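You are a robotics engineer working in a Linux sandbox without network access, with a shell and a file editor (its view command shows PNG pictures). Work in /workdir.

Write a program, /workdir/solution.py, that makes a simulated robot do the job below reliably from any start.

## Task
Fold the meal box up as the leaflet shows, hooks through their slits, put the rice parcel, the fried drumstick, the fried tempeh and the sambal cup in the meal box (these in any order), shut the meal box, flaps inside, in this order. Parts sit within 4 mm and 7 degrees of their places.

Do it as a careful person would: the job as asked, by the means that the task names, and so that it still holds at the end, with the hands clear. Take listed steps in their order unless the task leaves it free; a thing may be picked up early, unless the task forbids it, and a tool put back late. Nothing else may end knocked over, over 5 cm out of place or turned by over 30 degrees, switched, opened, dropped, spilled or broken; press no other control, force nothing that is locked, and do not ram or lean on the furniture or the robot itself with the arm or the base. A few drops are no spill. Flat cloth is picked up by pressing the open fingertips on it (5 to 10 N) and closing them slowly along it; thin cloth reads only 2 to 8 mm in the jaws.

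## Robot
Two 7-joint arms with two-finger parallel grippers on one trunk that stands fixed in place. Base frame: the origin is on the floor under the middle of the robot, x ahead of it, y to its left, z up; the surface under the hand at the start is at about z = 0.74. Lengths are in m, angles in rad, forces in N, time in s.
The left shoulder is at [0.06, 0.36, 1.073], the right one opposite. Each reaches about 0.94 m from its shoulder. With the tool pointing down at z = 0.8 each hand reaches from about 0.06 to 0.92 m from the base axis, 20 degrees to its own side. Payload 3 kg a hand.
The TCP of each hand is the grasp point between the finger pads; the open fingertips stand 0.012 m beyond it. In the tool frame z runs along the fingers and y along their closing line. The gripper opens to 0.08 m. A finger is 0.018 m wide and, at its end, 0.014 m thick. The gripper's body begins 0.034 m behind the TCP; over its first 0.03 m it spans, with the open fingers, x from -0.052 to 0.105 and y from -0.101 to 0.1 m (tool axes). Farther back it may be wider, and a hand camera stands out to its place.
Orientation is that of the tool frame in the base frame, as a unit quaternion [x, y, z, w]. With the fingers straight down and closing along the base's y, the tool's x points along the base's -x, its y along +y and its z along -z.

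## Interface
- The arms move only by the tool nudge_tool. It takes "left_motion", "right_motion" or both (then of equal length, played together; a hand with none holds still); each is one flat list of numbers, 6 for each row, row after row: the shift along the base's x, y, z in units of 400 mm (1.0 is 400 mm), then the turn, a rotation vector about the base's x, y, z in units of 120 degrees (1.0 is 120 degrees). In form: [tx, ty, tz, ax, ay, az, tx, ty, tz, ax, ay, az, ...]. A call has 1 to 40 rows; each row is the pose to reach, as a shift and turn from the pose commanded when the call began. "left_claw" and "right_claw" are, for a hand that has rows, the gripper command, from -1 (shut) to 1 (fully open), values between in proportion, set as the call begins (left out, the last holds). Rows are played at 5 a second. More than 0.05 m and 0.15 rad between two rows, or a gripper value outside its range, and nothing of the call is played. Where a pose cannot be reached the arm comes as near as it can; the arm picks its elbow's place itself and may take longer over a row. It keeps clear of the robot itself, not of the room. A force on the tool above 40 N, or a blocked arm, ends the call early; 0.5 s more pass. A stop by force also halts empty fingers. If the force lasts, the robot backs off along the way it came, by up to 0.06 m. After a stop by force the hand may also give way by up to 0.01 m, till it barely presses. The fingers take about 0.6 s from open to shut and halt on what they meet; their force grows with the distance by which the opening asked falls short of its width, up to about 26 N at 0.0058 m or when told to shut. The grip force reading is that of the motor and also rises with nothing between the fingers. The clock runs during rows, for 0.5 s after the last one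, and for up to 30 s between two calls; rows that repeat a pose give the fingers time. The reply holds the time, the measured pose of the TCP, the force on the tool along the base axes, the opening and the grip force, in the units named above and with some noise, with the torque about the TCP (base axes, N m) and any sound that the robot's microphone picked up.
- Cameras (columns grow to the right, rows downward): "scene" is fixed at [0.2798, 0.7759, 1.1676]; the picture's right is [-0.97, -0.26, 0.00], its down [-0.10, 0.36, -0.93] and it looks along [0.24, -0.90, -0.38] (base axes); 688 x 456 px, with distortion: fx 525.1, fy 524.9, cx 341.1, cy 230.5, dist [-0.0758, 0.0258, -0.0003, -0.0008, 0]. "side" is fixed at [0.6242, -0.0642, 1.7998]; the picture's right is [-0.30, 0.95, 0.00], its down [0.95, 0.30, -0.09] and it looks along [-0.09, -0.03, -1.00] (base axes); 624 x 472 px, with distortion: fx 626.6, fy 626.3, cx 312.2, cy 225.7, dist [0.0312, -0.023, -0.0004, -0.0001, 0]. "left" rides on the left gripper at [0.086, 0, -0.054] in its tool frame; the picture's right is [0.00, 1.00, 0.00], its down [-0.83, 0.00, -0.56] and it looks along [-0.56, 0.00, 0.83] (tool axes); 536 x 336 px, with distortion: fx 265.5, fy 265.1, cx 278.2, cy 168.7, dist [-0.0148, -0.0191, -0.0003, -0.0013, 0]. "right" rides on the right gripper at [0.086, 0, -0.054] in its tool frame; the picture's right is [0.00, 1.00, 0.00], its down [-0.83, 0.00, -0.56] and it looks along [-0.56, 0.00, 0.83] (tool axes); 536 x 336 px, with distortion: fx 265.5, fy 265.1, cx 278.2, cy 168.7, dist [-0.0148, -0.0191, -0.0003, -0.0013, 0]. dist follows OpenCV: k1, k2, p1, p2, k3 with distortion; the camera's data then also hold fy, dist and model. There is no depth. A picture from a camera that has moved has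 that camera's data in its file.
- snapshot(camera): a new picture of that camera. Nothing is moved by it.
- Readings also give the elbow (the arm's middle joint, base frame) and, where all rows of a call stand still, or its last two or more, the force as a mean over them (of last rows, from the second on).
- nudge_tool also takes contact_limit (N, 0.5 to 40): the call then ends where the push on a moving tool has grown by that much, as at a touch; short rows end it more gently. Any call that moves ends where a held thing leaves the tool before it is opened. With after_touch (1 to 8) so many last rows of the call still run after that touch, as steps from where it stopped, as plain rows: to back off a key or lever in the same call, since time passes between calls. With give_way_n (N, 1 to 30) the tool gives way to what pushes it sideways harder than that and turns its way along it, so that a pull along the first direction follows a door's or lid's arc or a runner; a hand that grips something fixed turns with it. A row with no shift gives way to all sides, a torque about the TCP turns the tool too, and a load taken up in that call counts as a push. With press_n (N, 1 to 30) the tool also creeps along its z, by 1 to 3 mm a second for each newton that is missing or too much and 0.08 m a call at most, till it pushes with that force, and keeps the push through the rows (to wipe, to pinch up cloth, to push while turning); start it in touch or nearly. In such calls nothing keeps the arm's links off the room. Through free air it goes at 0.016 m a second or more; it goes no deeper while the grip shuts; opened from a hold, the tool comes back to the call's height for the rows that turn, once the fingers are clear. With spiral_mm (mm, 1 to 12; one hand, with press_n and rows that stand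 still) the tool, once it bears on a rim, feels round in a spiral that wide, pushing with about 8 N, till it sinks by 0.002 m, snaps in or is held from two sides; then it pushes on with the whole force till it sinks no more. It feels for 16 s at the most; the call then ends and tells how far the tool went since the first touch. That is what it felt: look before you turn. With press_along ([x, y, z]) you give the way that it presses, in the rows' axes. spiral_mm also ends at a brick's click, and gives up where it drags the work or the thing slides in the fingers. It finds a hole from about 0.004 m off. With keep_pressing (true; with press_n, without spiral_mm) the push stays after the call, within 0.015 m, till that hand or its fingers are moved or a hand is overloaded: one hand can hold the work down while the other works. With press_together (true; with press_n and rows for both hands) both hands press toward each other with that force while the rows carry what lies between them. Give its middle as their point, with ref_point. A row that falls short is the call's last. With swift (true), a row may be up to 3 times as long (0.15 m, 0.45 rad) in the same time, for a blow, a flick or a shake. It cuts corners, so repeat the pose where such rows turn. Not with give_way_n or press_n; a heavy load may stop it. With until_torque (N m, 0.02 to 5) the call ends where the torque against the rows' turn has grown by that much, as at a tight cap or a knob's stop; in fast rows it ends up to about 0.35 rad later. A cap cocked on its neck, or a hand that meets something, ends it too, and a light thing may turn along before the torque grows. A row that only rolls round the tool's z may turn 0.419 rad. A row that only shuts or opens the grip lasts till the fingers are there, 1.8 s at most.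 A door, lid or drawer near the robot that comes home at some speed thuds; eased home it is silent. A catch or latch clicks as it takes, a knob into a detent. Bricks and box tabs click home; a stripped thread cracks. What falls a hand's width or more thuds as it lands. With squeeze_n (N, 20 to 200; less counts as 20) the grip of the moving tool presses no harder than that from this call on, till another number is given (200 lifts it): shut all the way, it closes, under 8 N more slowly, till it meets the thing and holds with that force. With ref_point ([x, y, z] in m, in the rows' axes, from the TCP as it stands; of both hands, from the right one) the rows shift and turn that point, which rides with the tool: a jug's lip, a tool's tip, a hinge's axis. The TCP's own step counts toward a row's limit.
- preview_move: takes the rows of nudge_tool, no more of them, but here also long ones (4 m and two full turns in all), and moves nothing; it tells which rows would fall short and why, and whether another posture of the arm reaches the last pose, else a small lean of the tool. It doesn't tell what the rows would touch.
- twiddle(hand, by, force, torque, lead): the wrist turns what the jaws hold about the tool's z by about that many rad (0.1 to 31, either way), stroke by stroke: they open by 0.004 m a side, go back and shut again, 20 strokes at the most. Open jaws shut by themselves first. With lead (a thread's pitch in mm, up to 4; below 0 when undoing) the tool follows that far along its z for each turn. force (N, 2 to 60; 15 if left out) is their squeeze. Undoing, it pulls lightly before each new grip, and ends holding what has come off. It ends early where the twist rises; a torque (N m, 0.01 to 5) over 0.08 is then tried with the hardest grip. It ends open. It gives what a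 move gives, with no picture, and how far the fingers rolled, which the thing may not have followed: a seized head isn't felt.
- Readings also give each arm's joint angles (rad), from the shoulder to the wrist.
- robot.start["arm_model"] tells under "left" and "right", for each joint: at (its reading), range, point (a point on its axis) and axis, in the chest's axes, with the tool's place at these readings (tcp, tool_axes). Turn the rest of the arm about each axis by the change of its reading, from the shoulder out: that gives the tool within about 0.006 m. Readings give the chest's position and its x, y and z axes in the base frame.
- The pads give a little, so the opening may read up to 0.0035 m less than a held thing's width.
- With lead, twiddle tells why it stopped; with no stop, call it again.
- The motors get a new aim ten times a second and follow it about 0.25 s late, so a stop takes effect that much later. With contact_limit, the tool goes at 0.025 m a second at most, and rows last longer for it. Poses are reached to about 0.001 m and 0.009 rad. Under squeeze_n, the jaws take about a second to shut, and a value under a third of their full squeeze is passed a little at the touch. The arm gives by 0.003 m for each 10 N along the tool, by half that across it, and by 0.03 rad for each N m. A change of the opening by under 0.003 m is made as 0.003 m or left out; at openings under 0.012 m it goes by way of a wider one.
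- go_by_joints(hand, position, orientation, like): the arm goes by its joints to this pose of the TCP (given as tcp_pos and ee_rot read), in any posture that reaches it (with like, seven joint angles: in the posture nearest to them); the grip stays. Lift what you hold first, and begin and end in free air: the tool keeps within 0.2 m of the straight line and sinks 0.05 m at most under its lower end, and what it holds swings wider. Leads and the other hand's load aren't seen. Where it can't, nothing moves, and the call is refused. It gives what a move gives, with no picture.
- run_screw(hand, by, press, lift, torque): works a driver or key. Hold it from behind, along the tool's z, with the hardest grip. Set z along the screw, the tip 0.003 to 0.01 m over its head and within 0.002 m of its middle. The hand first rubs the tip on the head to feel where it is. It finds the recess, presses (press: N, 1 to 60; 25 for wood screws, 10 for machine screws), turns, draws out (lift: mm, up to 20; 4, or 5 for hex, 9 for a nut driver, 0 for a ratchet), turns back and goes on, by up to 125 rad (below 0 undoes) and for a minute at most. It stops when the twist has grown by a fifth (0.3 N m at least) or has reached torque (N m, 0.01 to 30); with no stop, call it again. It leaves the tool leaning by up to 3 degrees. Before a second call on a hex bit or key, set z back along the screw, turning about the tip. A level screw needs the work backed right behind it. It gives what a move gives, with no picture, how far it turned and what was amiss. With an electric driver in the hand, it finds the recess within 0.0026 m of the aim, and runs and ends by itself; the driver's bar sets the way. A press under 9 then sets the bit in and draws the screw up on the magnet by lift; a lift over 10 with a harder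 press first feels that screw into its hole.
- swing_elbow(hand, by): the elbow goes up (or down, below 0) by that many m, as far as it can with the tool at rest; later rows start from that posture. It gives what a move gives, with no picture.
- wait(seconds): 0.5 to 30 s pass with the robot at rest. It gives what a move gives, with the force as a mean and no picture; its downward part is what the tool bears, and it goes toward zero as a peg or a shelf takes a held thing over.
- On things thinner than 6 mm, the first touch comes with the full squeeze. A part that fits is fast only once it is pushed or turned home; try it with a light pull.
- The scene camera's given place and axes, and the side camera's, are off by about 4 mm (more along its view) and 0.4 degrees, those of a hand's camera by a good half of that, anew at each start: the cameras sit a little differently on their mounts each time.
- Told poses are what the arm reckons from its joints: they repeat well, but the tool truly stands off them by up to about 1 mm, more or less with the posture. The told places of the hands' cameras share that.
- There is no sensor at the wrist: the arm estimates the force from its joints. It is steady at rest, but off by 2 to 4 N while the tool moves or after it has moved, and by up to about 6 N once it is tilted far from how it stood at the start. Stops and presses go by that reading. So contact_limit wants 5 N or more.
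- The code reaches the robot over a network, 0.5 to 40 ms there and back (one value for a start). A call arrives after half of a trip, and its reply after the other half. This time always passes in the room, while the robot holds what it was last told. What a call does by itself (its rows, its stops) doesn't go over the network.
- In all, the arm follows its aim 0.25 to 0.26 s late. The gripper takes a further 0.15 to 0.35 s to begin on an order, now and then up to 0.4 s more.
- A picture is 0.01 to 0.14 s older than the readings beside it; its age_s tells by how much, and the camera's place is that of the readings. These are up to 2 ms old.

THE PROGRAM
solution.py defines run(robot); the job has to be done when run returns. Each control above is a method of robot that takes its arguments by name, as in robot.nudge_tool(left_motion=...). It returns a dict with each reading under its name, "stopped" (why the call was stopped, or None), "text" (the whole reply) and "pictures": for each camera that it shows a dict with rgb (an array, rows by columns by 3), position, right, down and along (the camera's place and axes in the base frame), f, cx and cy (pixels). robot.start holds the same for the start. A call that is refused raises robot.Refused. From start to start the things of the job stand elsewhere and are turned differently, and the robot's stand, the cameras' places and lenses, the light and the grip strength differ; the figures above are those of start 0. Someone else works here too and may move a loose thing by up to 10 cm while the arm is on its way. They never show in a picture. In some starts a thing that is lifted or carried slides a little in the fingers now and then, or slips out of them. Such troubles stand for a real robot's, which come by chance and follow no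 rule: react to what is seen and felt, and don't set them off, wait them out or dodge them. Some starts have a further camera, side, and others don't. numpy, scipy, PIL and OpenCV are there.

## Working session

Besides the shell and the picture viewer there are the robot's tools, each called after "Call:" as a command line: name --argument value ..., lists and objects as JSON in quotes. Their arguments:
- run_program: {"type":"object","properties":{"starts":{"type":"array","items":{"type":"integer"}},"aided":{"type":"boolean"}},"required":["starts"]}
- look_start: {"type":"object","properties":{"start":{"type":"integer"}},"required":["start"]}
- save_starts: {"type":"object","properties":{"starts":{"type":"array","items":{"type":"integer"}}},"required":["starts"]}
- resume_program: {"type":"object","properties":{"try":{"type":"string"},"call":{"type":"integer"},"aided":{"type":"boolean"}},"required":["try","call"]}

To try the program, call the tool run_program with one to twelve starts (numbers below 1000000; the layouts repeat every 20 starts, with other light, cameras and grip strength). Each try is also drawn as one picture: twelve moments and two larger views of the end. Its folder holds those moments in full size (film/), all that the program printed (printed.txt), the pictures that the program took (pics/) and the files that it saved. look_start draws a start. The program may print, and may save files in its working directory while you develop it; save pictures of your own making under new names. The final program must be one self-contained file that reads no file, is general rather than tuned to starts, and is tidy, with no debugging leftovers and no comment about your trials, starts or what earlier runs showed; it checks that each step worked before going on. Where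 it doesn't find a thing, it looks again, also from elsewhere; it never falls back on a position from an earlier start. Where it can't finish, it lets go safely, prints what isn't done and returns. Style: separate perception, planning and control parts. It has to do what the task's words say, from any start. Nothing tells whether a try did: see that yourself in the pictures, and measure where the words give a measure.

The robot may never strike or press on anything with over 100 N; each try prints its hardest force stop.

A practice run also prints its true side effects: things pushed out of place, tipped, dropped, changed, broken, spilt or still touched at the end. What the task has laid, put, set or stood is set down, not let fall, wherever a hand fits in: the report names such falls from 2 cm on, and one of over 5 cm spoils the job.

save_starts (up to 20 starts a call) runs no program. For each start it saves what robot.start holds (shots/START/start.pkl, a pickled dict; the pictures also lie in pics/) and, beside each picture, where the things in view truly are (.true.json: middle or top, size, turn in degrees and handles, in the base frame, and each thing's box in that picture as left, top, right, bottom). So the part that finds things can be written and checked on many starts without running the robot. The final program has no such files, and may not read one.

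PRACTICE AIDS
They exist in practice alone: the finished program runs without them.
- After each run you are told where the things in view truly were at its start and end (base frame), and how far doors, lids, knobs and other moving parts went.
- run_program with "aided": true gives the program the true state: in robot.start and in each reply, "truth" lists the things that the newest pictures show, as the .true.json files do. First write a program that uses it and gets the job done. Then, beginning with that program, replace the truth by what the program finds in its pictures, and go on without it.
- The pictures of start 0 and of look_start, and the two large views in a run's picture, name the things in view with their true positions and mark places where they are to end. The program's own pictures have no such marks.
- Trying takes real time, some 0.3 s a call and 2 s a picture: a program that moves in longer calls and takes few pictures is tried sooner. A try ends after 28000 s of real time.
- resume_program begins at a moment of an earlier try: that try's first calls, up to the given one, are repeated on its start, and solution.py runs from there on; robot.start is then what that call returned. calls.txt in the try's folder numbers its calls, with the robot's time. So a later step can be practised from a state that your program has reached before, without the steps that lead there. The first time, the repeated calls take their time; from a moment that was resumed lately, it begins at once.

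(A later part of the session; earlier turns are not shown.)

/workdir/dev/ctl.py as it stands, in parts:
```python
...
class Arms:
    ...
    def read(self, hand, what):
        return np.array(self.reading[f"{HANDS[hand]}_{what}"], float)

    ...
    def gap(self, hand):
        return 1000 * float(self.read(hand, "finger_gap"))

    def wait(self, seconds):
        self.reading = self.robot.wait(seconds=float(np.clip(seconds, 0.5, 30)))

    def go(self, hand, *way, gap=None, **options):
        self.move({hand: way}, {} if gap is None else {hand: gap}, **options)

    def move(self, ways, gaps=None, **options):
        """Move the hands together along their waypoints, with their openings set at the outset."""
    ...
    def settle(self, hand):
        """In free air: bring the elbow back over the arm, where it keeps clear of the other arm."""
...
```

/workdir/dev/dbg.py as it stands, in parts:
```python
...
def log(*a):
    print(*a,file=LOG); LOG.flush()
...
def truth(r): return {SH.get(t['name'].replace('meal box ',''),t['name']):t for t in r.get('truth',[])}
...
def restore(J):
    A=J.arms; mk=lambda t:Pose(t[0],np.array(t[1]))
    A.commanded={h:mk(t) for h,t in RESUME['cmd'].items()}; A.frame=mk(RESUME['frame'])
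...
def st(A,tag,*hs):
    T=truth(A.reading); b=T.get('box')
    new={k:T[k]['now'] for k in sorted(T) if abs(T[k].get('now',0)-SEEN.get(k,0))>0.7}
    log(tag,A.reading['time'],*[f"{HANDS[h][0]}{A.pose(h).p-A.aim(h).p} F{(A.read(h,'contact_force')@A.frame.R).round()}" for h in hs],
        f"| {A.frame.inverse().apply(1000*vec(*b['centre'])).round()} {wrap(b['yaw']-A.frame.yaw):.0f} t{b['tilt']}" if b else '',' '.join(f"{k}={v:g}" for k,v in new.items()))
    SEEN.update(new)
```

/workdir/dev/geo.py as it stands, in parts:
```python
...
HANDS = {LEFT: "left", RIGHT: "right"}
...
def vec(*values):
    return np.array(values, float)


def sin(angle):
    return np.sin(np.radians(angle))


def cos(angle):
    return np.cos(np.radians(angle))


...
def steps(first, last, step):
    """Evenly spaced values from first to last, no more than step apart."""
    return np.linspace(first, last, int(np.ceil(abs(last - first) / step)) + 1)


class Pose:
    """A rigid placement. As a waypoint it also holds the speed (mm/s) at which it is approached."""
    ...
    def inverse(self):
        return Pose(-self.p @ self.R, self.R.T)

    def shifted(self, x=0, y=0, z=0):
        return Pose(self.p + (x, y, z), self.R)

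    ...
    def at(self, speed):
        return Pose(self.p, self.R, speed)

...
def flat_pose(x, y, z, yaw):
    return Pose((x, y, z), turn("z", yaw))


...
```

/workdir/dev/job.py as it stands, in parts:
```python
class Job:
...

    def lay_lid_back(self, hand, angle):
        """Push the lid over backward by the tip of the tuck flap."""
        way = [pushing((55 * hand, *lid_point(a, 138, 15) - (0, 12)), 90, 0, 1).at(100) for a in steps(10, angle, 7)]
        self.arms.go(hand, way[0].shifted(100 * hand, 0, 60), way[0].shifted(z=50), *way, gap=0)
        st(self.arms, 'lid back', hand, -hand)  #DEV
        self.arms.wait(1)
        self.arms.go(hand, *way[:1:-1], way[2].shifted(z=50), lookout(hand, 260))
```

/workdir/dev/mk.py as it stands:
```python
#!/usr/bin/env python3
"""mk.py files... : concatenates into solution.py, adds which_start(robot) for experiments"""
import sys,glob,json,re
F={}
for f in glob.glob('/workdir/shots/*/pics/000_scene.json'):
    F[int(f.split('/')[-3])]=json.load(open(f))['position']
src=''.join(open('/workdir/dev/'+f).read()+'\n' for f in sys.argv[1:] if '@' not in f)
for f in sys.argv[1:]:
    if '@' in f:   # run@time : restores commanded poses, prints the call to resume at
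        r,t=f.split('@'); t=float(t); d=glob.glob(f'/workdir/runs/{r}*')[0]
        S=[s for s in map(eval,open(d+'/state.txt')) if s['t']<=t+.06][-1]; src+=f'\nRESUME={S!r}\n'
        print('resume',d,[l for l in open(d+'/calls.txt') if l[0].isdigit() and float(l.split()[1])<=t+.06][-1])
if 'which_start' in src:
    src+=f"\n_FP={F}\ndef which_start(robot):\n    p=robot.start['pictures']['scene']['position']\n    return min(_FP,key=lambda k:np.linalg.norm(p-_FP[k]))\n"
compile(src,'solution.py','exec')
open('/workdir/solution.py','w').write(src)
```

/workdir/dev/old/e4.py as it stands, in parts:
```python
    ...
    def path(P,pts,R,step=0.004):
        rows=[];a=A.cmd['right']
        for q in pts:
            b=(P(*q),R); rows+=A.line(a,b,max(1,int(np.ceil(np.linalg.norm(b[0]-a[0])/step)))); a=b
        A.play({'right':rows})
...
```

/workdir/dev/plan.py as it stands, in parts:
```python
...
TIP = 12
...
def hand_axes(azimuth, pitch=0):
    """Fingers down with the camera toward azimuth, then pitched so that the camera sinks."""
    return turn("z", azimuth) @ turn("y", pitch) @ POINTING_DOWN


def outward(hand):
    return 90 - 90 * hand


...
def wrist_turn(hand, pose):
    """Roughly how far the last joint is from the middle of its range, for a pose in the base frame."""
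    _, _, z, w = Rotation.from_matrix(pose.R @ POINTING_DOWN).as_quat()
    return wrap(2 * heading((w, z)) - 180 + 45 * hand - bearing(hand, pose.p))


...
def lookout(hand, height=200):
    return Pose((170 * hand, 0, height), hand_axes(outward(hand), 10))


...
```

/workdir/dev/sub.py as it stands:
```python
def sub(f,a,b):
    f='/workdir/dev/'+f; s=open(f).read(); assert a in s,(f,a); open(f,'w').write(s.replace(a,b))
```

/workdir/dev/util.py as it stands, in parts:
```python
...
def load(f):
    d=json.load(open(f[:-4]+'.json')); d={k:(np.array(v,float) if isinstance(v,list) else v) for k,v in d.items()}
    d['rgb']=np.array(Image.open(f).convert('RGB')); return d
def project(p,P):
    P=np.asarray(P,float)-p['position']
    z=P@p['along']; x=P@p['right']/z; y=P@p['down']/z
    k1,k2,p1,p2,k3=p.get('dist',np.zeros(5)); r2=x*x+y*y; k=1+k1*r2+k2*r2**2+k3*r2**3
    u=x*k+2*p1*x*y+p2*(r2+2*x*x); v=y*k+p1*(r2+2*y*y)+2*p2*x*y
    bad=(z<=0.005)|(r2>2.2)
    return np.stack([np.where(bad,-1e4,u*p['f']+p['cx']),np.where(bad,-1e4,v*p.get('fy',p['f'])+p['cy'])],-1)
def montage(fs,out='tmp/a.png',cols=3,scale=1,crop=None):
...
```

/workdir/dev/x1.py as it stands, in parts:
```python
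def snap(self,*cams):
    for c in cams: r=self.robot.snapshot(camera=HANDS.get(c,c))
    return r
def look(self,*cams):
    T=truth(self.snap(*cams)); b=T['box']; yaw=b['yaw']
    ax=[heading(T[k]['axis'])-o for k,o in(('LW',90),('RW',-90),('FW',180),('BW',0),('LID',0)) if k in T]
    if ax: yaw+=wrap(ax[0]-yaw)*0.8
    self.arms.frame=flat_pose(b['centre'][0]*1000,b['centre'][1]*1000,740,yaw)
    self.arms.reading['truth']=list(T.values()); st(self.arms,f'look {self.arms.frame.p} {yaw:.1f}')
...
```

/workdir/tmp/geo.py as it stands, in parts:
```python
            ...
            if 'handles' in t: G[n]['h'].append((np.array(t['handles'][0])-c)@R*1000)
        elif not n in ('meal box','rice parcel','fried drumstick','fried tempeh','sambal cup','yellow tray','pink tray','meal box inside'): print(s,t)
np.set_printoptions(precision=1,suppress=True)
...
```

View /workdir/tmp/a.png

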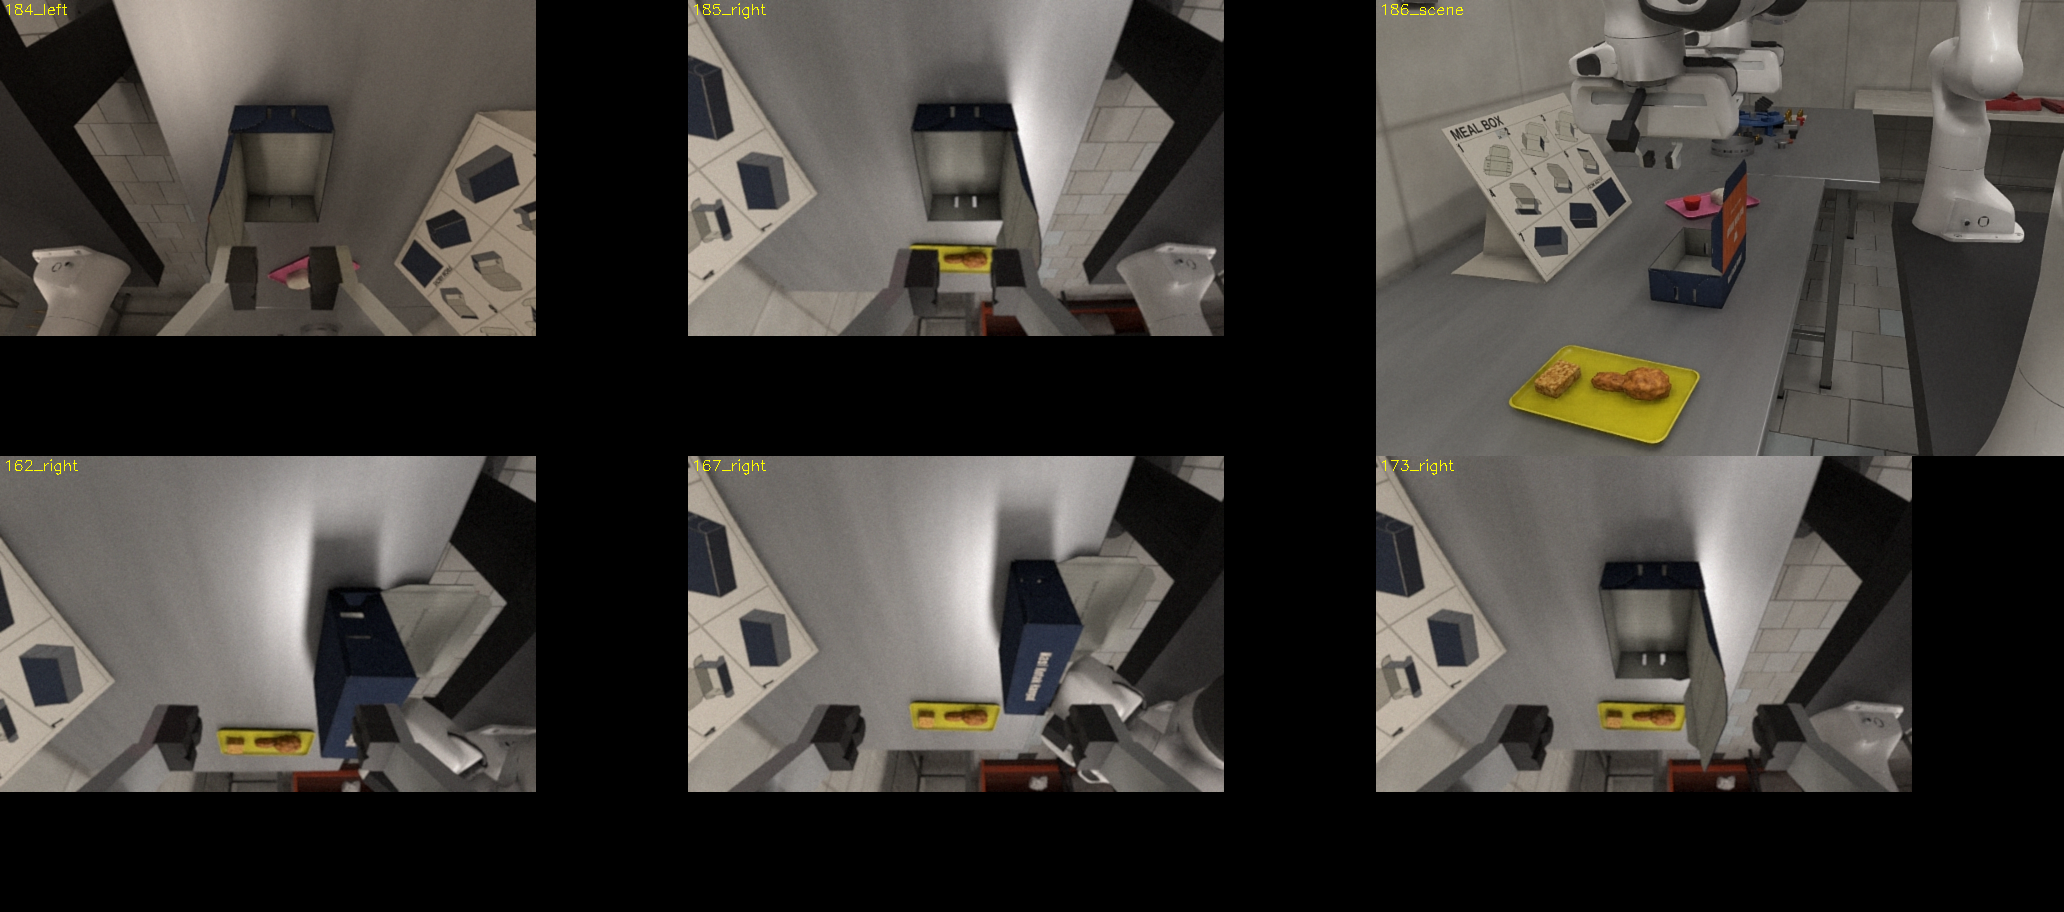

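```bash
cd /workdir && python3 -c "
import json
for t in json.load(open('shots/0/pics/000_side.true.json'))['things']:
    if 'meal box ' not in t['name'] or 'inside' in t['name']: print(t)
"; cat > dev/x3.py <<'E'
def thing(J,name,cam='scene'):
    t=truth(J.snap(cam))[name]; P=flat_pose(*(1000*vec(*t['centre'])),t['yaw']); Q=J.arms.frame.inverse()@P
    log('   ',name,Q.p,round(Q.yaw),t.get('tilt')); return Q
def food(A):
    for k,t in truth(A.reading).items():
        if k.split()[0] in('rice','fried','sambal'):
            Q=A.frame.inverse()@flat_pose(*(1000*vec(*t['centre'])),t['yaw'])
            if abs(Q.p[0])<100: log('     ',k,Q.p,round(Q.yaw),t.get('tilt'))
def tips(x,y,z,psi=0): return Pose((x,y,z+TIP),hand_axes(-90+psi))
def put(J,h,name,width,off,zt,x,y,psi=0,sym=2,squeeze=6):
    A=J.arms; Q=thing(J,name)
    A.go(h,Pose((Q.p[0]-h*100,Q.p[1],230),hand_axes(outward(h),34)),gap=80); Q=thing(J,name,h)
    c=[flat_pose(Q.p[0],Q.p[1],4,Q.yaw+k*360/sym)@tips(0,off,zt) for k in range(sym)]
    g=min(c,key=lambda g:abs(wrist_turn(h,A.frame@g))); log('wrist',wrist_turn(h,A.frame@g))
    A.go(h,g.shifted(z=200),g.shifted(z=60),gap=min(80,width+20)); J.snap(h); A.go(h,g.at(80))
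    A.wait(.5); f0=A.read(h,'contact_force')
    A.go(h,gap=width-squeeze); log('grip',A.gap(h),A.read(h,'grasp_force'))
    A.go(h,g.shifted(z=100).at(100)); A.wait(.5); log('lift',A.gap(h),A.read(h,'grasp_force'),A.read(h,'contact_force')-f0); thing(J,name,h)
    p=tips(x,y,max(13.5,zt+2),psi)
    A.go(h,Pose((h*230,0,120),p.R),p.shifted(z=95)); J.snap(h); A.go(h,p.at(50)); st(A,'down',h); food(A)
    A.go(h,gap=width+4); A.go(h,p.shifted(z=60).at(80)); st(A,'up',h); food(A)
def shove(J,h,a,b):
    A=J.arms; A.go(h,tips(*a,73),gap=0); A.go(h,tips(*a,14).at(80),tips(*b,14).at(20)); st(A,'shoved',h)
    A.go(h,tips(*b,14).shifted(*(vec(*a)-b)*.1),tips(*b,73).at(80)); food(A)
def leave(J,h):
    A=J.arms; A.go(h,tips(h*210,-10,150),lookout(h,260)); A.settle(h); J.look(h); food(A)
def run(robot):
    J=Job(robot); A=J.arms; restore(J)
    A.move({h:[lookout(h,260).shifted(80*h)] for h in HANDS})
    put(J,-1,'rice parcel',56,-12,12,-29,3); shove(J,-1,(20,3),(-7,3)); leave(J,-1); A.go(-1,lookout(-1,260).shifted(-80))
    put(J,1,'fried drumstick',42,8,10,36,5,sym=1); shove(J,1,(-6,3),(22,3)); leave(J,1)
    put(J,1,'fried tempeh',34,0,8,12,-28); leave(J,1)
E
python3 dev/mk.py geo.py dbg.py plan.py ctl.py job.py x1.py x3.py 023@281.8
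```

```text
{'name': 'meal box', 'centre': [0.578, -0.067, 0.741], 'size': [0.176, 0.116, 0.002], 'yaw': 86.0, 'tilt': 0, 'foot_top_z': [0.74, 0.741], 'box': [259, 205, 383, 307]}
{'name': 'rice parcel', 'centre': [0.559, -0.395, 0.76], 'size': [0.056, 0.075, 0.032], 'yaw': 132.0, 'tilt': 0, 'foot_top_z': [0.744, 0.776], 'box': [117, 163, 159, 208]}
{'name': 'meal box inside', 'top': [0.578, -0.067, 0.741], 'size': [0.151, 0.103], 'yaw': 86.0}
{'name': 'fried drumstick', 'centre': [0.51, 0.307, 0.759], 'size': [0.042, 0.103, 0.03], 'yaw': 94.0, 'tilt': 0, 'foot_top_z': [0.744, 0.774], 'box': [538, 269, 566, 316]}
{'name': 'fried tempeh', 'centre': [0.601, 0.321, 0.753], 'size': [0.05, 0.034, 0.018], 'yaw': 80.0, 'tilt': 0, 'foot_top_z': [0.744, 0.762], 'box': [523, 325, 561, 357]}
{'name': 'sambal cup', 'centre': [0.626, -0.327, 0.757], 'size': [0.043, 0.043, 0.026], 'yaw': 136.0, 'tilt': 0, 'foot_top_z': [0.744, 0.77], 'box': [148, 221, 175, 248]}
{'name': 'yellow tray', 'centre': [0.536, 0.32, 0.746], 'size': [0.13, 0.2, 0.012], 'yaw': 86.0, 'tilt': 0, 'foot_top_z': [0.74, 0.752], 'box': [496, 263, 590, 372]}
{'name': 'pink tray', 'centre': [0.587, -0.366, 0.746], 'size': [0.13, 0.2, 0.012], 'yaw': 136.0, 'tilt': 0, 'foot_top_z': [0.74, 0.752], 'box': [91, 139, 208, 274]}
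resume /workdir/runs/023_start0 152 281.8 s snapshot
```

Call:
resume_program --try "023_start0" --call 152 --aided true

```text
start 0: the program crashed; ended at 309 s after 20 calls; force stops 0; side effects: meal box flap is still touched; picture: runs/024_start0/film.png
truly, at the start (base frame, m): meal box middle [0.578, -0.067, 0.741], turned 86.0 degrees; rice parcel middle [0.559, -0.395, 0.76], turned 132.0 degrees; meal box inside top [0.578, -0.067, 0.741], turned 86.0 degrees; fried drumstick middle [0.51, 0.307, 0.759], turned 94.0 degrees; fried tempeh middle [0.601, 0.321, 0.753], turned 80.0 degrees; sambal cup middle [0.626, -0.327, 0.757], turned 136.0 degrees; yellow tray middle [0.536, 0.32, 0.746], turned 86.0 degrees; meal box back left hook middle [0.493, -0.196, 0.741], turned to 0.0 degrees (shut 90.0, open 0.0); meal box back right hook middle [0.511, 0.073, 0.741], turned to 0.0 degrees (shut 90.0, open 0.0); meal box back left corner tab middle [0.486, -0.169, 0.741], turned to 0.0 degrees (shut 90.0, open 0.0); meal box left lid wing middle [0.399, -0.15, 0.741], turned to 0.0 degrees (shut 90.0, open 0.0); meal box back right corner tab middle [0.5, 0.048, 0.741], turned to 0.0 degrees (shut 90.0, open 0.0); meal box left wall middle [0.57, -0.184, 0.741], turned to 0.0 degrees (shut 90.0, open 0.0); meal box right wall middle [0.586, 0.05, 0.741], turned to 0.0 degrees (shut 90.0, open 0.0); meal box right lid wing middle [0.412, 0.04, 0.741], turned to 0.0 degrees (shut 90.0, open 0.0); pink tray middle [0.587, -0.366, 0.746], turned 136.0 degrees
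truly, at the end (base frame, m): meal box middle [0.51, 0.005, 0.741], turned 84.0 degrees; rice parcel middle [0.49, -0.03, 0.757], turned -89.0 degrees; meal box inside top [0.51, 0.005, 0.741], turned 84.0 degrees; fried drumstick middle [0.51, 0.307, 0.759], turned 94.0 degrees; fried tempeh middle [0.601, 0.321, 0.753], turned 80.0 degrees; sambal cup middle [0.626, -0.327, 0.757], turned 136.0 degrees; meal box back wall middle [0.451, 0.011, 0.769], turned to 88.2 degrees (shut 90.0, open 0.0); meal box front wall middle [0.569, -0.001, 0.769], turned to 88.8 degrees (shut 90.0, open 0.0); meal box right wall middle [0.519, 0.092, 0.77], turned to 90.8 degrees (shut 90.0, open 0.0); meal box back right hook middle [0.501, 0.093, 0.76], turned to 87.8 degrees (shut 90.0, open 0.0); meal box front right hook middle [0.537, 0.089, 0.759], turned to 87.6 degrees (shut 90.0, open 0.0); meal box back right corner tab middle [0.479, 0.099, 0.768], turned to 88.2 degrees (shut 90.0, open 0.0); meal box front right corner tab middle [0.559, 0.091, 0.768], turned to 88.0 degrees (shut 90.0, open 0.0); meal box lid middle [0.448, 0.011, 0.855], turned to -0.9 degrees (shut 90.0, open 0.0); meal box left wall middle [0.502, -0.083, 0.77], turned to 89.5 degrees (shut 90.0, open 0.0); meal box front left hook middle [0.52, -0.083, 0.759], turned to 87.6 degrees (shut 90.0, open 0.0)
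truly, parts that move: meal box back left hook turns from 90 (shut) to 0 (open) degrees: 0 at the start, 0 to 88.5 on the way, 86 at the end; meal box back right hook turns from 90 (shut) to 0 (open) degrees: 0 at the start, 0 to 87.9 on the way, 87.8 at the end; meal box back left corner tab turns from 90 (shut) to 0 (open) degrees: 0 at the start, 0 to 88.1 on the way, 62.4 at the end; meal box left lid wing turns from 90 (shut) to 0 (open) degrees: 0 at the start, 0 to 35 on the way, 34.9 at the end; meal box back right corner tab turns from 90 (shut) to 0 (open) degrees: 0 at the start, 0 to 88.3 on the way, 88.2 at the end; meal box left wall turns from 90 (shut) to 0 (open) degrees: 0 at the start, 0 to 91.2 on the way, 89.5 at the end; meal box right wall turns from 90 (shut) to 0 (open) degrees: 0 at the start, 0 to 91 on the way, 90.8 at the end; meal box right lid wing turns from 90 (shut) to 0 (open) degrees: 0 at the start, 0 to 33.5 on the way, 33.4 at the end
Traceback (most recent call last):
  File "solution.py", line 632, in run
    put(J,-1,'rice parcel',56,-12,12,-29,3); shove(J,-1,(20,3),(-7,3)); leave(J,-1); A.go(-1,lookout(-1,260).shifted(-80))
                                             ~~~~~^^^^^^^^^^^^^^^^^^^^
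  File "solution.py", line 625, in shove
    A=J.arms; A.go(h,tips(*a,73),gap=0); A.go(h,tips(*a,14).at(80),tips(*b,14).at(20)); st(A,'shoved',h)
                                         ~~~~^^^^^^^^^^^^^^^^^^^^^^^^^^^^^^^^^^^^^^^^^
  File "solution.py", line 311, in go
    self.move({hand: way}, {} if gap is None else {hand: gap}, **options)
    ~~~~~~~~~^^^^^^^^^^^^^^^^^^^^^^^^^^^^^^^^^^^^^^^^^^^^^^^^^^^^^^^^^^^^
  File "solution.py", line 321, in move
    self.play({hand: path[first:first + 40] for hand, path in paths.items()}, gaps, options)
    ~~~~~~~~~^^^^^^^^^^^^^^^^^^^^^^^^^^^^^^^^^^^^^^^^^^^^^^^^^^^^^^^^^^^^^^^^^^^^^^^^^^^^^^^
  File "solution.py", line 341, in play
    raise Setback(f"a move was stopped: {self.reading['stopped']}")
<run_path>.Setback: a move was stopped: stopped in row 5 (right hand): the arm was blocked (forearm on something outside); the commanded pose is now the measured one
```

```bash
cd /workdir && dev/L 1
```

```text
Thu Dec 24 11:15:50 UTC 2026
== /workdir/runs/024_start0
    rice parcel [-397.  -50.   20.] 42 0
    rice parcel [-397.  -50.   20.] 42 0
wrist 2.0177422718687694
grip 51.5 7.9
lift 51.5 7.9 [ 2.1  1.1 -1.4]
    rice parcel [-396.  -49.  120.] 41 0
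   !! the right forearm leant on something, up to 23 N
down 302.5 r[-1.6  1.9 -0.2] F[ 1.  0. -1.] | [ 4. -2.  1.] -6 t0 BLH=88.4 BLT=88 BRH=87.9 BW=88.3 FLH=87.6 FLT=88.2 FW=88.8 LID=4.2 LW=91.1 LWG=34.9
      rice parcel [-30.  18.  18.] 179 0
   !! the right forearm leant on something, up to 8 N
up 305.7 r[-0.6  2.   0.4] F[ 1.  2. -2.] | [ 1. -3.  1.] -7 t0 BLH=86 BLT=62.4 LID=1.3 LW=89.5 TF=-2.2
      rice parcel [-33.  18.  17.] -180 0
   !! the right forearm leant on something, up to 22 N
   !! stopped in row 5 (right hand): the arm was blocked (forearm on something outside); the commanded pose is now the measured one
```

```bash
cd /workdir; python3 -c "
import sys;sys.path.insert(0,'dev')
from util import *
fs=sorted(glob.glob('runs/024_start0/pics/*right.png'))
montage(fs,cols=2,scale=1.5)
import pickle
s=pickle.load(open('shots/0/start.pkl','rb'))
print(s['arm_model']['left'])"
```

```text
{'at': [0.1967, -0.18239, 0.10071, 2.36178, 0.02356, 0.96011, 0.28327], 'range': [[-2.86234, 2.86234], [-1.72788, 1.72788], [-2.86234, 2.86234], [0.10472, 3.03687], [-2.86234, 2.86234], [-0.57596, 3.12414], [-3.64774, 2.07694]], 'point': [[0.06, 0.36, 0.0], [0.06, 0.36, 0.0], [0.0038, 0.3712, 0.3108], [0.0813, 0.3473, 0.3256], [0.4285, 0.2444, 0.1735], [0.4285, 0.2444, 0.1735], [0.5131, 0.2198, 0.0666]], 'axis': [[0.0, 0.0, -1.0], [0.1954, 0.9807, 0.0], [0.1779, -0.0354, -0.9834], [0.2914, 0.9564, 0.0182], [-0.7873, 0.229, 0.5724], [0.2786, 0.9604, -0.0011], [-0.0008, 0.0013, 1.0]], 'slides': [False, False, False, False, False, False, False], 'tcp': [0.5132, 0.2196, -0.0334], 'tool_axes': [[-1.0, -0.001, -0.0008], [-0.001, 1.0, -0.0014], [0.0008, -0.0013, -1.0]]}
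```

View /workdir/tmp/a.png

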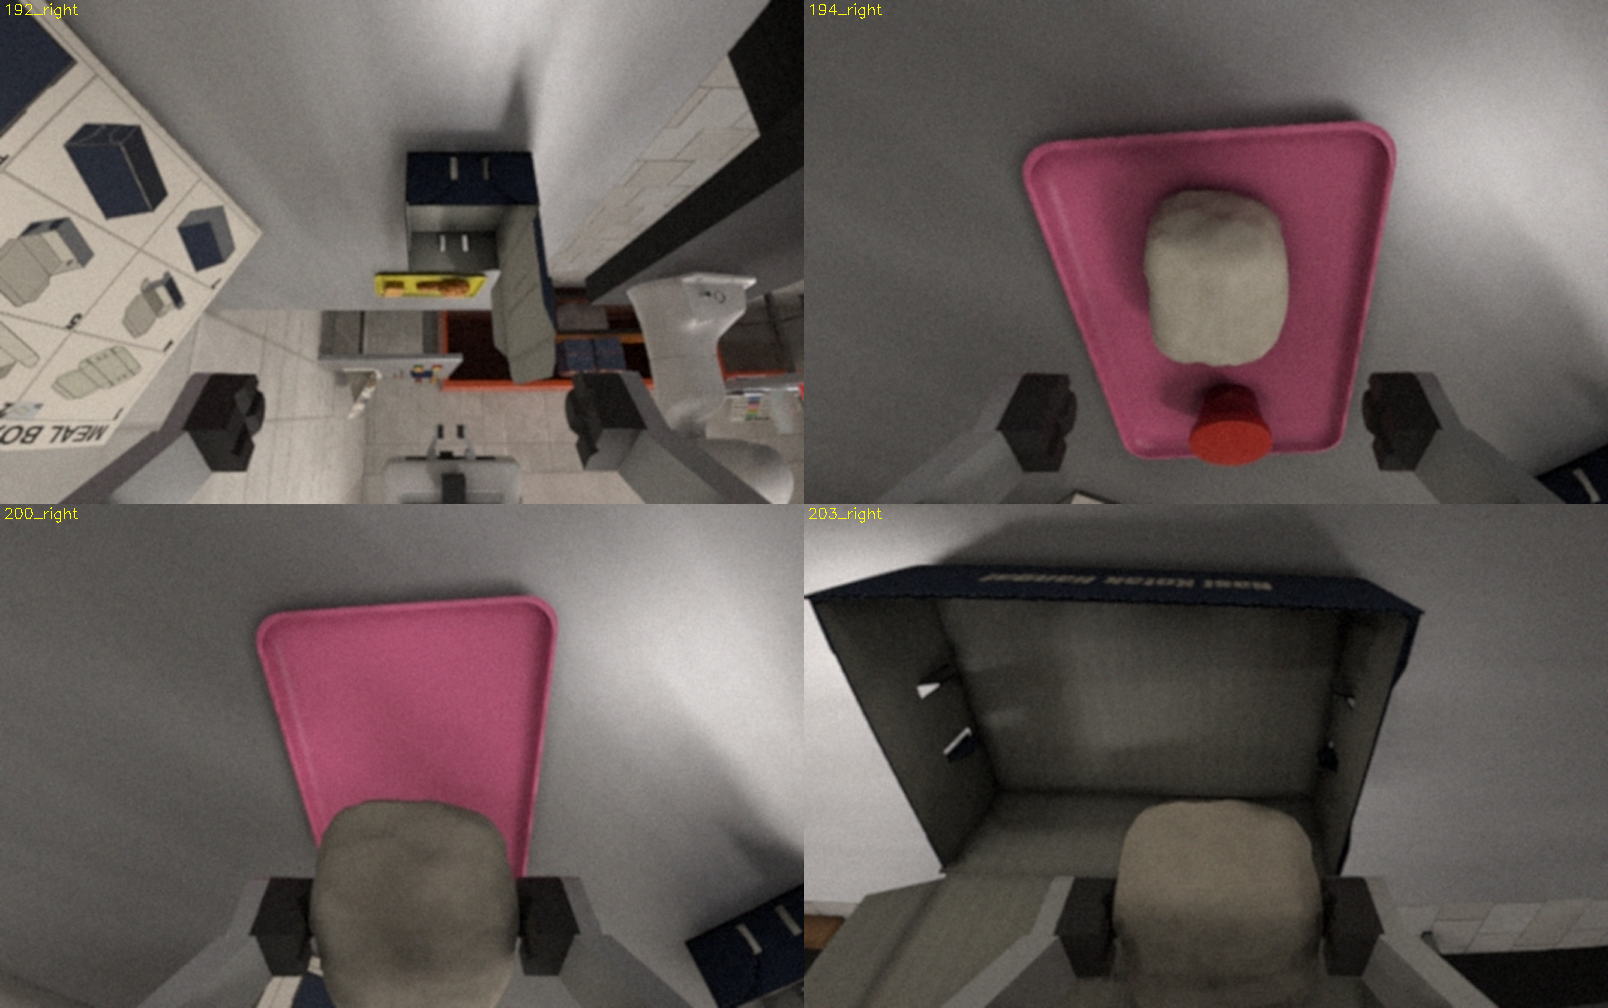

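```bash
cd /workdir && python3 - <<'E'
exec(open('dev/sub.py').read())
s=open('dev/job.py').read(); s=s[:s.index('    def lay_lid_back')]+'''    def turn_box(self, hand):
        """Turn the box round by a side wall, so that the forearms need not pass over its lid."""
        grip = Pose((87.5 * hand, -25, 57), hand_axes(-90))
        self.arms.go(hand, grip.shifted(80 * hand, -15, 100), grip.shifted(z=30), grip.at(80), gap=20)
        self.arms.go(hand, gap=0)
        st(self.arms, f'pinched {self.arms.gap(hand)}', hand)  #DEV
        way = [flat_pose(0, 0, 2, a * hand) @ grip for a in steps(0, 180, 8)]
        self.arms.go(hand, *way, way[-1].shifted(z=-2))
        self.arms.frame = self.arms.frame @ flat_pose(0, 0, 0, 180)
        st(self.arms, 'turned', hand)  #DEV
        self.arms.go(hand, gap=20)
        self.arms.go(hand, grip.shifted(z=30).at(100), grip.shifted(0, -15, 60), Pose((-200 * hand, -40, 160), grip.R))
'''
open('dev/job.py','w').write(s)
s=open('dev/x3.py').read()
s=s.replace("Pose((Q.p[0]-h*100,Q.p[1],230),hand_axes(outward(h),34))","Pose((Q.p[0]+h*40,Q.p[1],200),hand_axes(outward(-h),30))").replace("Pose((h*230,0,120)","Pose((-h*230,0,120)").replace("tips(h*210,-10,150),lookout(h,260)","tips(-h*210,-10,150),lookout(-h,260)")
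s=s[:s.index('def run')]+'''def run(robot):
    J=Job(robot); A=J.arms; restore(J)
    A.go(-1,lookout(-1,260).shifted(-160)); J.turn_box(1); leave(J,1); A.go(1,lookout(-1,260).shifted(-160))
    put(J,-1,'rice parcel',56,-12,12,29,3,squeeze=56); shove(J,-1,(-20,3),(7,3)); leave(J,-1); A.go(-1,lookout(1,260).shifted(160))
    put(J,1,'fried drumstick',42,8,10,-36,5,sym=1,squeeze=42); shove(J,1,(6,3),(-22,3)); leave(J,1)
    put(J,1,'fried tempeh',34,0,8,-12,-28,rot=90,squeeze=34); shove(J,1,(-8,-47),(-8,-10)) if 0 else 0; leave(J,1); A.go(1,lookout(-1,260).shifted(-160))
    put(J,-1,'sambal cup',43,0,12,60,-130,sym=6,squeeze=43); leave(J,-1)
'''
s=s.replace('squeeze=6):','squeeze=6,rot=0):').replace('Q.yaw+k*360/sym','Q.yaw+rot+k*360/sym')
open('dev/x3.py','w').write(s)
E
python3 dev/mk.py geo.py dbg.py plan.py ctl.py job.py x1.py x3.py 023@281.8
```

```text
resume /workdir/runs/023_start0 152 281.8 s snapshot
```

Call:
resume_program --try "023_start0" --call 152 --aided true

```text
start 0: the program ran to its end; ended at 428 s after 93 calls; force stops 0; side effects: none; picture: runs/025_start0/film.png
truly, at the start (base frame, m): meal box middle [0.578, -0.067, 0.741], turned 86.0 degrees; rice parcel middle [0.559, -0.395, 0.76], turned 132.0 degrees; meal box inside top [0.578, -0.067, 0.741], turned 86.0 degrees; fried drumstick middle [0.51, 0.307, 0.759], turned 94.0 degrees; fried tempeh middle [0.601, 0.321, 0.753], turned 80.0 degrees; sambal cup middle [0.626, -0.327, 0.757], turned 136.0 degrees; yellow tray middle [0.536, 0.32, 0.746], turned 86.0 degrees; meal box back left hook middle [0.493, -0.196, 0.741], turned to 0.0 degrees (shut 90.0, open 0.0); meal box back right hook middle [0.511, 0.073, 0.741], turned to 0.0 degrees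 (shut 90.0, open 0.0); meal box back left corner tab middle [0.486, -0.169, 0.741], turned to 0.0 degrees (shut 90.0, open 0.0); meal box left lid wing middle [0.399, -0.15, 0.741], turned to 0.0 degrees (shut 90.0, open 0.0); meal box back right corner tab middle [0.5, 0.048, 0.741], turned to 0.0 degrees (shut 90.0, open 0.0); meal box left wall middle [0.57, -0.184, 0.741], turned to 0.0 degrees (shut 90.0, open 0.0); meal box right wall middle [0.586, 0.05, 0.741], turned to 0.0 degrees (shut 90.0, open 0.0); meal box right lid wing middle [0.412, 0.04, 0.741], turned to 0.0 degrees (shut 90.0, open 0.0); pink tray middle [0.587, -0.366, 0.746], turned 136.0 degrees
truly, at the end (base frame, m): meal box middle [0.513, 0.005, 0.741], turned -90.0 degrees; rice parcel middle [0.53, -0.041, 0.757], turned 100.0 degrees; meal box inside top [0.513, 0.005, 0.741], turned -90.0 degrees; fried drumstick middle [0.507, 0.063, 0.756], turned -84.0 degrees; fried tempeh middle [0.486, 0.018, 0.75], turned 180.0 degrees; sambal cup middle [0.381, -0.054, 0.753], turned 89.0 degrees; meal box right lid wing middle [0.567, -0.089, 0.855], turned to 33.2 degrees (shut 90.0, open 0.0); meal box tuck flap middle [0.575, 0.005, 0.926], turned to -0.0 degrees (shut 90.0, open 0.0); meal box lid middle [0.573, 0.005, 0.855], turned to -0.6 degrees (shut 90.0, open 0.0); meal box right wall middle [0.512, -0.083, 0.77], turned to 89.6 degrees (shut 90.0, open 0.0); meal box back right corner tab middle [0.552, -0.086, 0.768], turned to 88.2 degrees (shut 90.0, open 0.0); meal box front right corner tab middle [0.472, -0.085, 0.768], turned to 90.2 degrees (shut 90.0, open 0.0); yellow tray middle [0.526, 0.322, 0.746], turned 86.0 degrees; meal box left lid wing middle [0.569, 0.099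, 0.855], turned to 33.3 degrees (shut 90.0, open 0.0); meal box back wall middle [0.571, 0.005, 0.769], turned to 89.1 degrees (shut 90.0, open 0.0); meal box front wall middle [0.454, 0.005, 0.769], turned to 88.8 degrees (shut 90.0, open 0.0)
truly, parts that move: meal box back left hook turns from 90 (shut) to 0 (open) degrees: 0 at the start, 0 to 88.4 on the way, 88.4 at the end; meal box back right hook turns from 90 (shut) to 0 (open) degrees: 0 at the start, 0 to 87.9 on the way, 87.9 at the end; meal box back left corner tab turns from 90 (shut) to 0 (open) degrees: 0 at the start, 0 to 88.1 on the way, 88 at the end; meal box left lid wing turns from 90 (shut) to 0 (open) degrees: 0 at the start, 0 to 34.9 on the way, 33.3 at the end; meal box back right corner tab turns from 90 (shut) to 0 (open) degrees: 0 at the start, 0 to 88.3 on the way, 88.2 at the end; meal box left wall turns from 90 (shut) to 0 (open) degrees: 0 at the start, 0 to 91.2 on the way, 91.2 at the end; meal box right wall turns from 90 (shut) to 0 (open) degrees: 0 at the start, 0 to 90.8 on the way, 89.6 at the end; meal box right lid wing turns from 90 (shut) to 0 (open) degrees: 0 at the start, 0 to 33.4 on the way, 33.2 at the end
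```

```bash
cd /workdir && dev/L 1
```

```text
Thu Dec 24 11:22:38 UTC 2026
== /workdir/runs/025_start0
pinched 2.0 290.1 l[0.5 0.1 0.2] F[-0. -1.  0.] | [-1.  2.  3.] -1 t1 BRT=88.3 BW=89.2 FRH=87.6 FRT=90.2 FW=88.8 LW=91.2 RW=89.6 RWG=33.4
turned 295.6 l[ 0.  -0.2  0.5] F[-1. -1.  0.] | [-3.  2.  3.] -1 t2 
settled [1.54, -0.3, -1.17, 2.42, -0.17, 0.78, -1.08] -> [0.445, -0.117, -0.089, 2.421, 0.216, 0.782, -1.367] 305.1 l[-0.6 -0.   0.2] F[-1.  0. -0.] r[ 0.1 -1.5  0.1] F[-0. -1. -2.] | [-2.  2.  1.] -2 t0 BLT=88.1 FLT=88.2 LWG=34.9
look [511.   4. 740.] -91.8 305.1 | [0. 0. 1.] -0 t0 
    rice parcel [397.3  60.3  20. ] -136 0
    rice parcel [397.3  60.3  20. ] -136 0
wrist 2.017742271868741
grip 48.0 23.3
lift 48.0 23.9 [-0.6  1.2 -0.1]
    rice parcel [396.4  59.3 121. ] -136 1
down 324.9 r[ 0.4 -1.5  2.4] F[-1. -1.  3.] | [-1.  2.  1.] 2 t0 BRH=87.9 FLH=87.6
      rice parcel [29.6 14.9 19. ] 179 4
up 328.1 r[ 0.8 -2.4  0.1] F[-0. -0. -1.] | [-1.  2.  1.] 2 t0 
      rice parcel [29.6 14.9 17. ] 179 0
shoved 332.3 r[ 0.3 -1.6  0.2] F[-1. -1. -1.] | [-1.  2.  1.] 2 t0 BLH=88.4
      rice parcel [44.4 20.4 17. ] -168 0
look [513.   5. 740.] -90.5 337.9 | [0. 0. 1.] 0 t0 
      rice parcel [45.9 17.4 17. ] -170 0
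    fried drumstick [-302.    -5.4   19. ] -176 0
    fried drumstick [-302.    -5.4   19. ] -176 0
wrist -124.0913364883331
grip 37.400000000000006 25.7
lift 37.400000000000006 25.3 [-0.7  1.6 -2.2]
    fried drumstick [-302.    -4.4  119. ] -176 0
down 361.1 l[0.1 0.4 0.3] F[ 1. -0. -1.] | [0. 0. 1.] 0 t0 
      rice parcel [45.9 17.4 17. ] -170 0
      fried drumstick [-37.   -5.3  19. ] 0 0
up 363.5 l[-0.2  0.3  0. ] F[-1.  1. -1.] | [0. 0. 1.] 0 t0 
      rice parcel [45.9 17.4 17. ] -170 0
      fried drumstick [-37.   -5.3  16. ] 0 0
shoved 367.5 l[ 0.6 -0.1 -0.1] F[ 0.  1. -2.] | [0. 0. 1.] 0 t0 
      rice parcel [45.9 17.4 17. ] -170 0
      fried drumstick [-53.   -6.4  16. ] 10 0
look [513.   5. 740.] -90.5 373.2 | [0. 0. 1.] 0 t0 LWG=33.3
      rice parcel [45.9 17.4 17. ] -170 0
      fried drumstick [-53.   -6.4  16. ] 10 0
    fried tempeh [-316.7   85.5   13. ] 170 0
    fried tempeh [-316.7   85.5   13. ] 170 0
wrist -50.87675300113975
grip 30.0 25.1
lift 30.0 24.4 [ 1.1 -1.5 -4.4]
    fried tempeh [-315.7   84.5  112. ] 170 0
down 389.9 l[-0.3 -0.1  4.2] F[-3. -2. 12.] | [0. 0. 1.] 0 t0 
      rice parcel [45.9 17.4 17. ] -170 0
      fried drumstick [-53.   -6.4  16. ] 10 0
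      fried tempeh [-12.8 -27.1  18. ] -90 0
up 393.1 l[ 0.2 -0.8 -0.2] F[-0. -0. -1.] | [0. 0. 1.] 0 t0 
      rice parcel [45.9 17.4 17. ] -170 0
      fried drumstick [-58.   -6.5  16. ] 6 0
      fried tempeh [-12.8 -27.1  10. ] -90 0
settled [2.4, 0.21, -2.07, 2.39, 0.47, 0.85, -1.56] -> [0.45, -0.103, -0.103, 2.403, 0.215, 0.792, -1.381] 401.5 l[-0.   0.   0.4] F[-1.  0. -0.] r[-0.2 -1.9  0.2] F[-1. -1. -1.] | [0. 0. 1.] 0 t0 
look [513.   5. 740.] -90.5 401.5 | [0. 0. 1.] 0 t0 
      rice parcel [45.9 17.4 17. ] -170 0
      fried drumstick [-58.   -6.5  16. ] 6 0
      fried tempeh [-12.8 -27.1  10. ] -90 0
    sambal cup [331.1 115.7  17. ] -134 0
    sambal cup [331.1 115.7  17. ] -134 0
wrist -2.3367891075566263
grip 41.7 25.6
lift 41.7 26.4 [-0.8  0.2 -0.7]
    sambal cup [330.1 114.6 117. ] -134 0
down 419.4 r[ 0.1 -1.6 -0.1] F[-0. -0. -1.] | [0. 0. 1.] 0 t0 
      rice parcel [45.9 17.4 17. ] -170 0
      fried drumstick [-58.   -6.5  16. ] 6 0
      fried tempeh [-12.8 -27.1  10. ] -90 0
      sambal cup [  60.1 -131.5   14. ] 179 0
up 421.8 r[ 0.6 -1.3  0.3] F[-1.  1. -1.] | [0. 0. 1.] 0 t0 
      rice parcel [45.9 17.4 17. ] -170 0
      fried drumstick [-58.   -6.5  16. ] 6 0
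      fried tempeh [-12.8 -27.1  10. ] -90 0
      sambal cup [  60.1 -131.5   13. ] 179 0
settled [1.31, -0.18, -0.94, 2.41, 0.04, 0.77, -1.21] -> [0.382, -0.099, -0.014, 2.4, 0.225, 0.787, -1.347] 428.2 r[0.  0.7 0.3] F[-1.  0. -1.] l[ 0.2 -0.5 -0.3] F[-1.  0. -0.] | [0. 0. 1.] 0 t0 
look [513.   5. 740.] -90.5 428.2 | [0. 0. 1.] 0 t0 
      rice parcel [45.9 17.4 17. ] -170 0
      fried drumstick [-58.   -6.5  16. ] 6 0
      fried tempeh [-12.8 -27.1  10. ] -90 0
      sambal cup [  60.1 -131.5   13. ] 179 0
```

```bash
cd /workdir; cat > tmp/o1.py <<'E'
import sys;sys.path.insert(0,'dev')
from util import *
fs=sorted(f for f in glob.glob('runs/025_start0/pics/*.png') if 'scene' not in f)
def ortho(p,c,yaw,z,half=60,s=4):
    g=(np.arange(2*half*s)-half*s)/s/1000; X,Y=np.meshgrid(g,-g); a=np.radians(yaw)
    P=np.stack([c[0]+X*np.cos(a)-Y*np.sin(a),c[1]+X*np.sin(a)+Y*np.cos(a),X*0+z],-1)
    uv=project(p,P).astype('f4'); im=cv2.remap(p['rgb'],uv[...,0],uv[...,1],cv2.INTER_CUBIC)
    for k in range(0,2*half*s,10*s): im[k,::4]=255; im[::4,k]=255
    return im
O=[]
for c,yaw,z in(((.559,-.395),132,.760),((.510,.307),94,.759),((.601,.321),80,.762),((.626,-.327),136,.770)):
    d=sorted(fs,key=lambda f:np.linalg.norm(load(f)['position'][:2]-c)/(load(f)['position'][2]-z))
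    print([(os.path.basename(f),(load(f)['position']-[*c,z]).round(3)) for f in d[:2]])
    O+=[ortho(load(f),c,yaw,z) for f in d[:2]]
montage(O[::2]+O[1::2],cols=4)
E
python3 tmp/o1.py
```

```text
[('277_right.png', array([0.004, 0.006, 0.163])), ('271_right.png', array([0.004, 0.006, 0.122]))]
[('265_left.png', array([ 0.006, -0.038,  0.279])), ('245_left.png', array([ 0.006, -0.038,  0.279]))]
[('234_left.png', array([-0.013, -0.009,  0.158])), ('228_left.png', array([-0.013, -0.009,  0.118]))]
[('269_right.png', array([-0.003, -0.061,  0.174])), ('286_right.png', array([-0.116,  0.069,  0.269]))]
```

View /workdir/tmp/a.png

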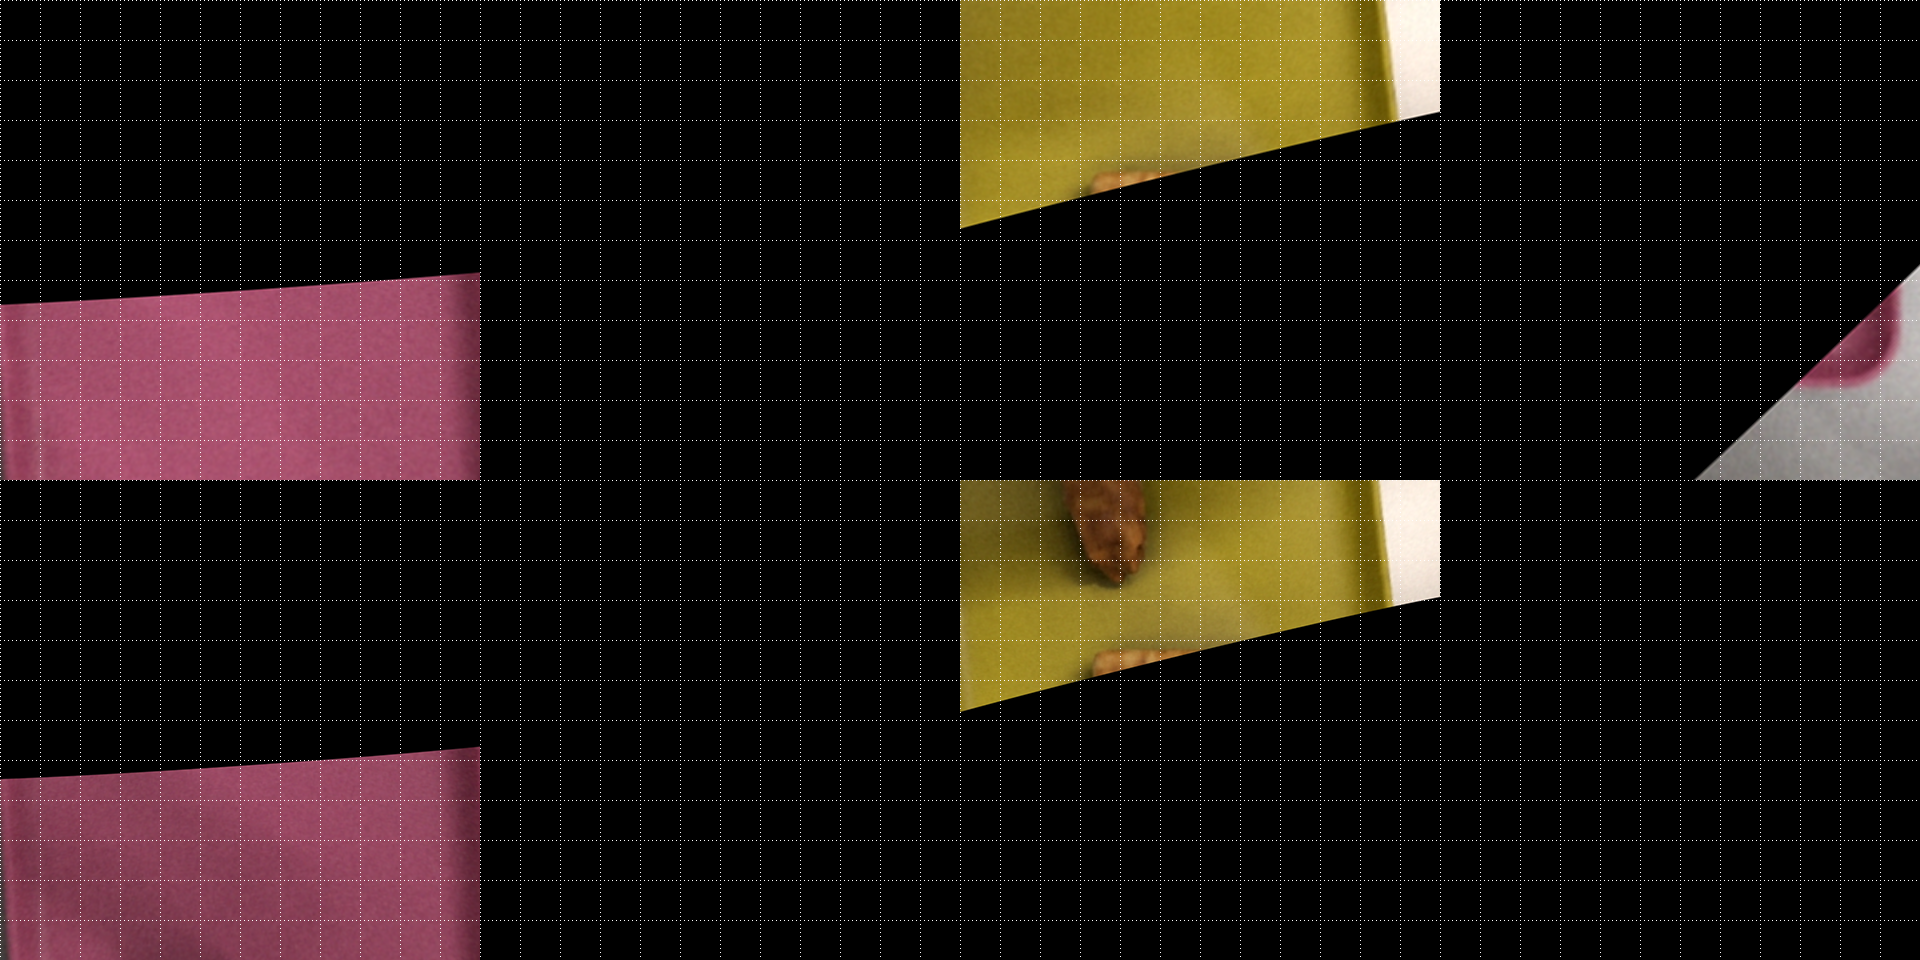

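```bash
cd /workdir && python3 -c "
import sys;sys.path.insert(0,'dev')
from util import *
fs=sorted(f for f in glob.glob('runs/025_start0/pics/*.png') if 'scene' not in f)
print([os.path.basename(f) for f in fs])
fs=[f for f in fs if os.path.basename(f)[:3] in('228','234','237','250','256','259','271','280','286')]
montage(fs,cols=3,scale=1)"
```

```text
['199_left.png', '203_right.png', '205_right.png', '211_right.png', '213_right.png', '222_right.png', '226_left.png', '228_left.png', '234_left.png', '237_left.png', '245_left.png', '248_left.png', '250_left.png', '256_left.png', '258_left.png', '265_left.png', '269_right.png', '271_right.png', '277_right.png', '279_right.png', '286_right.png']
```

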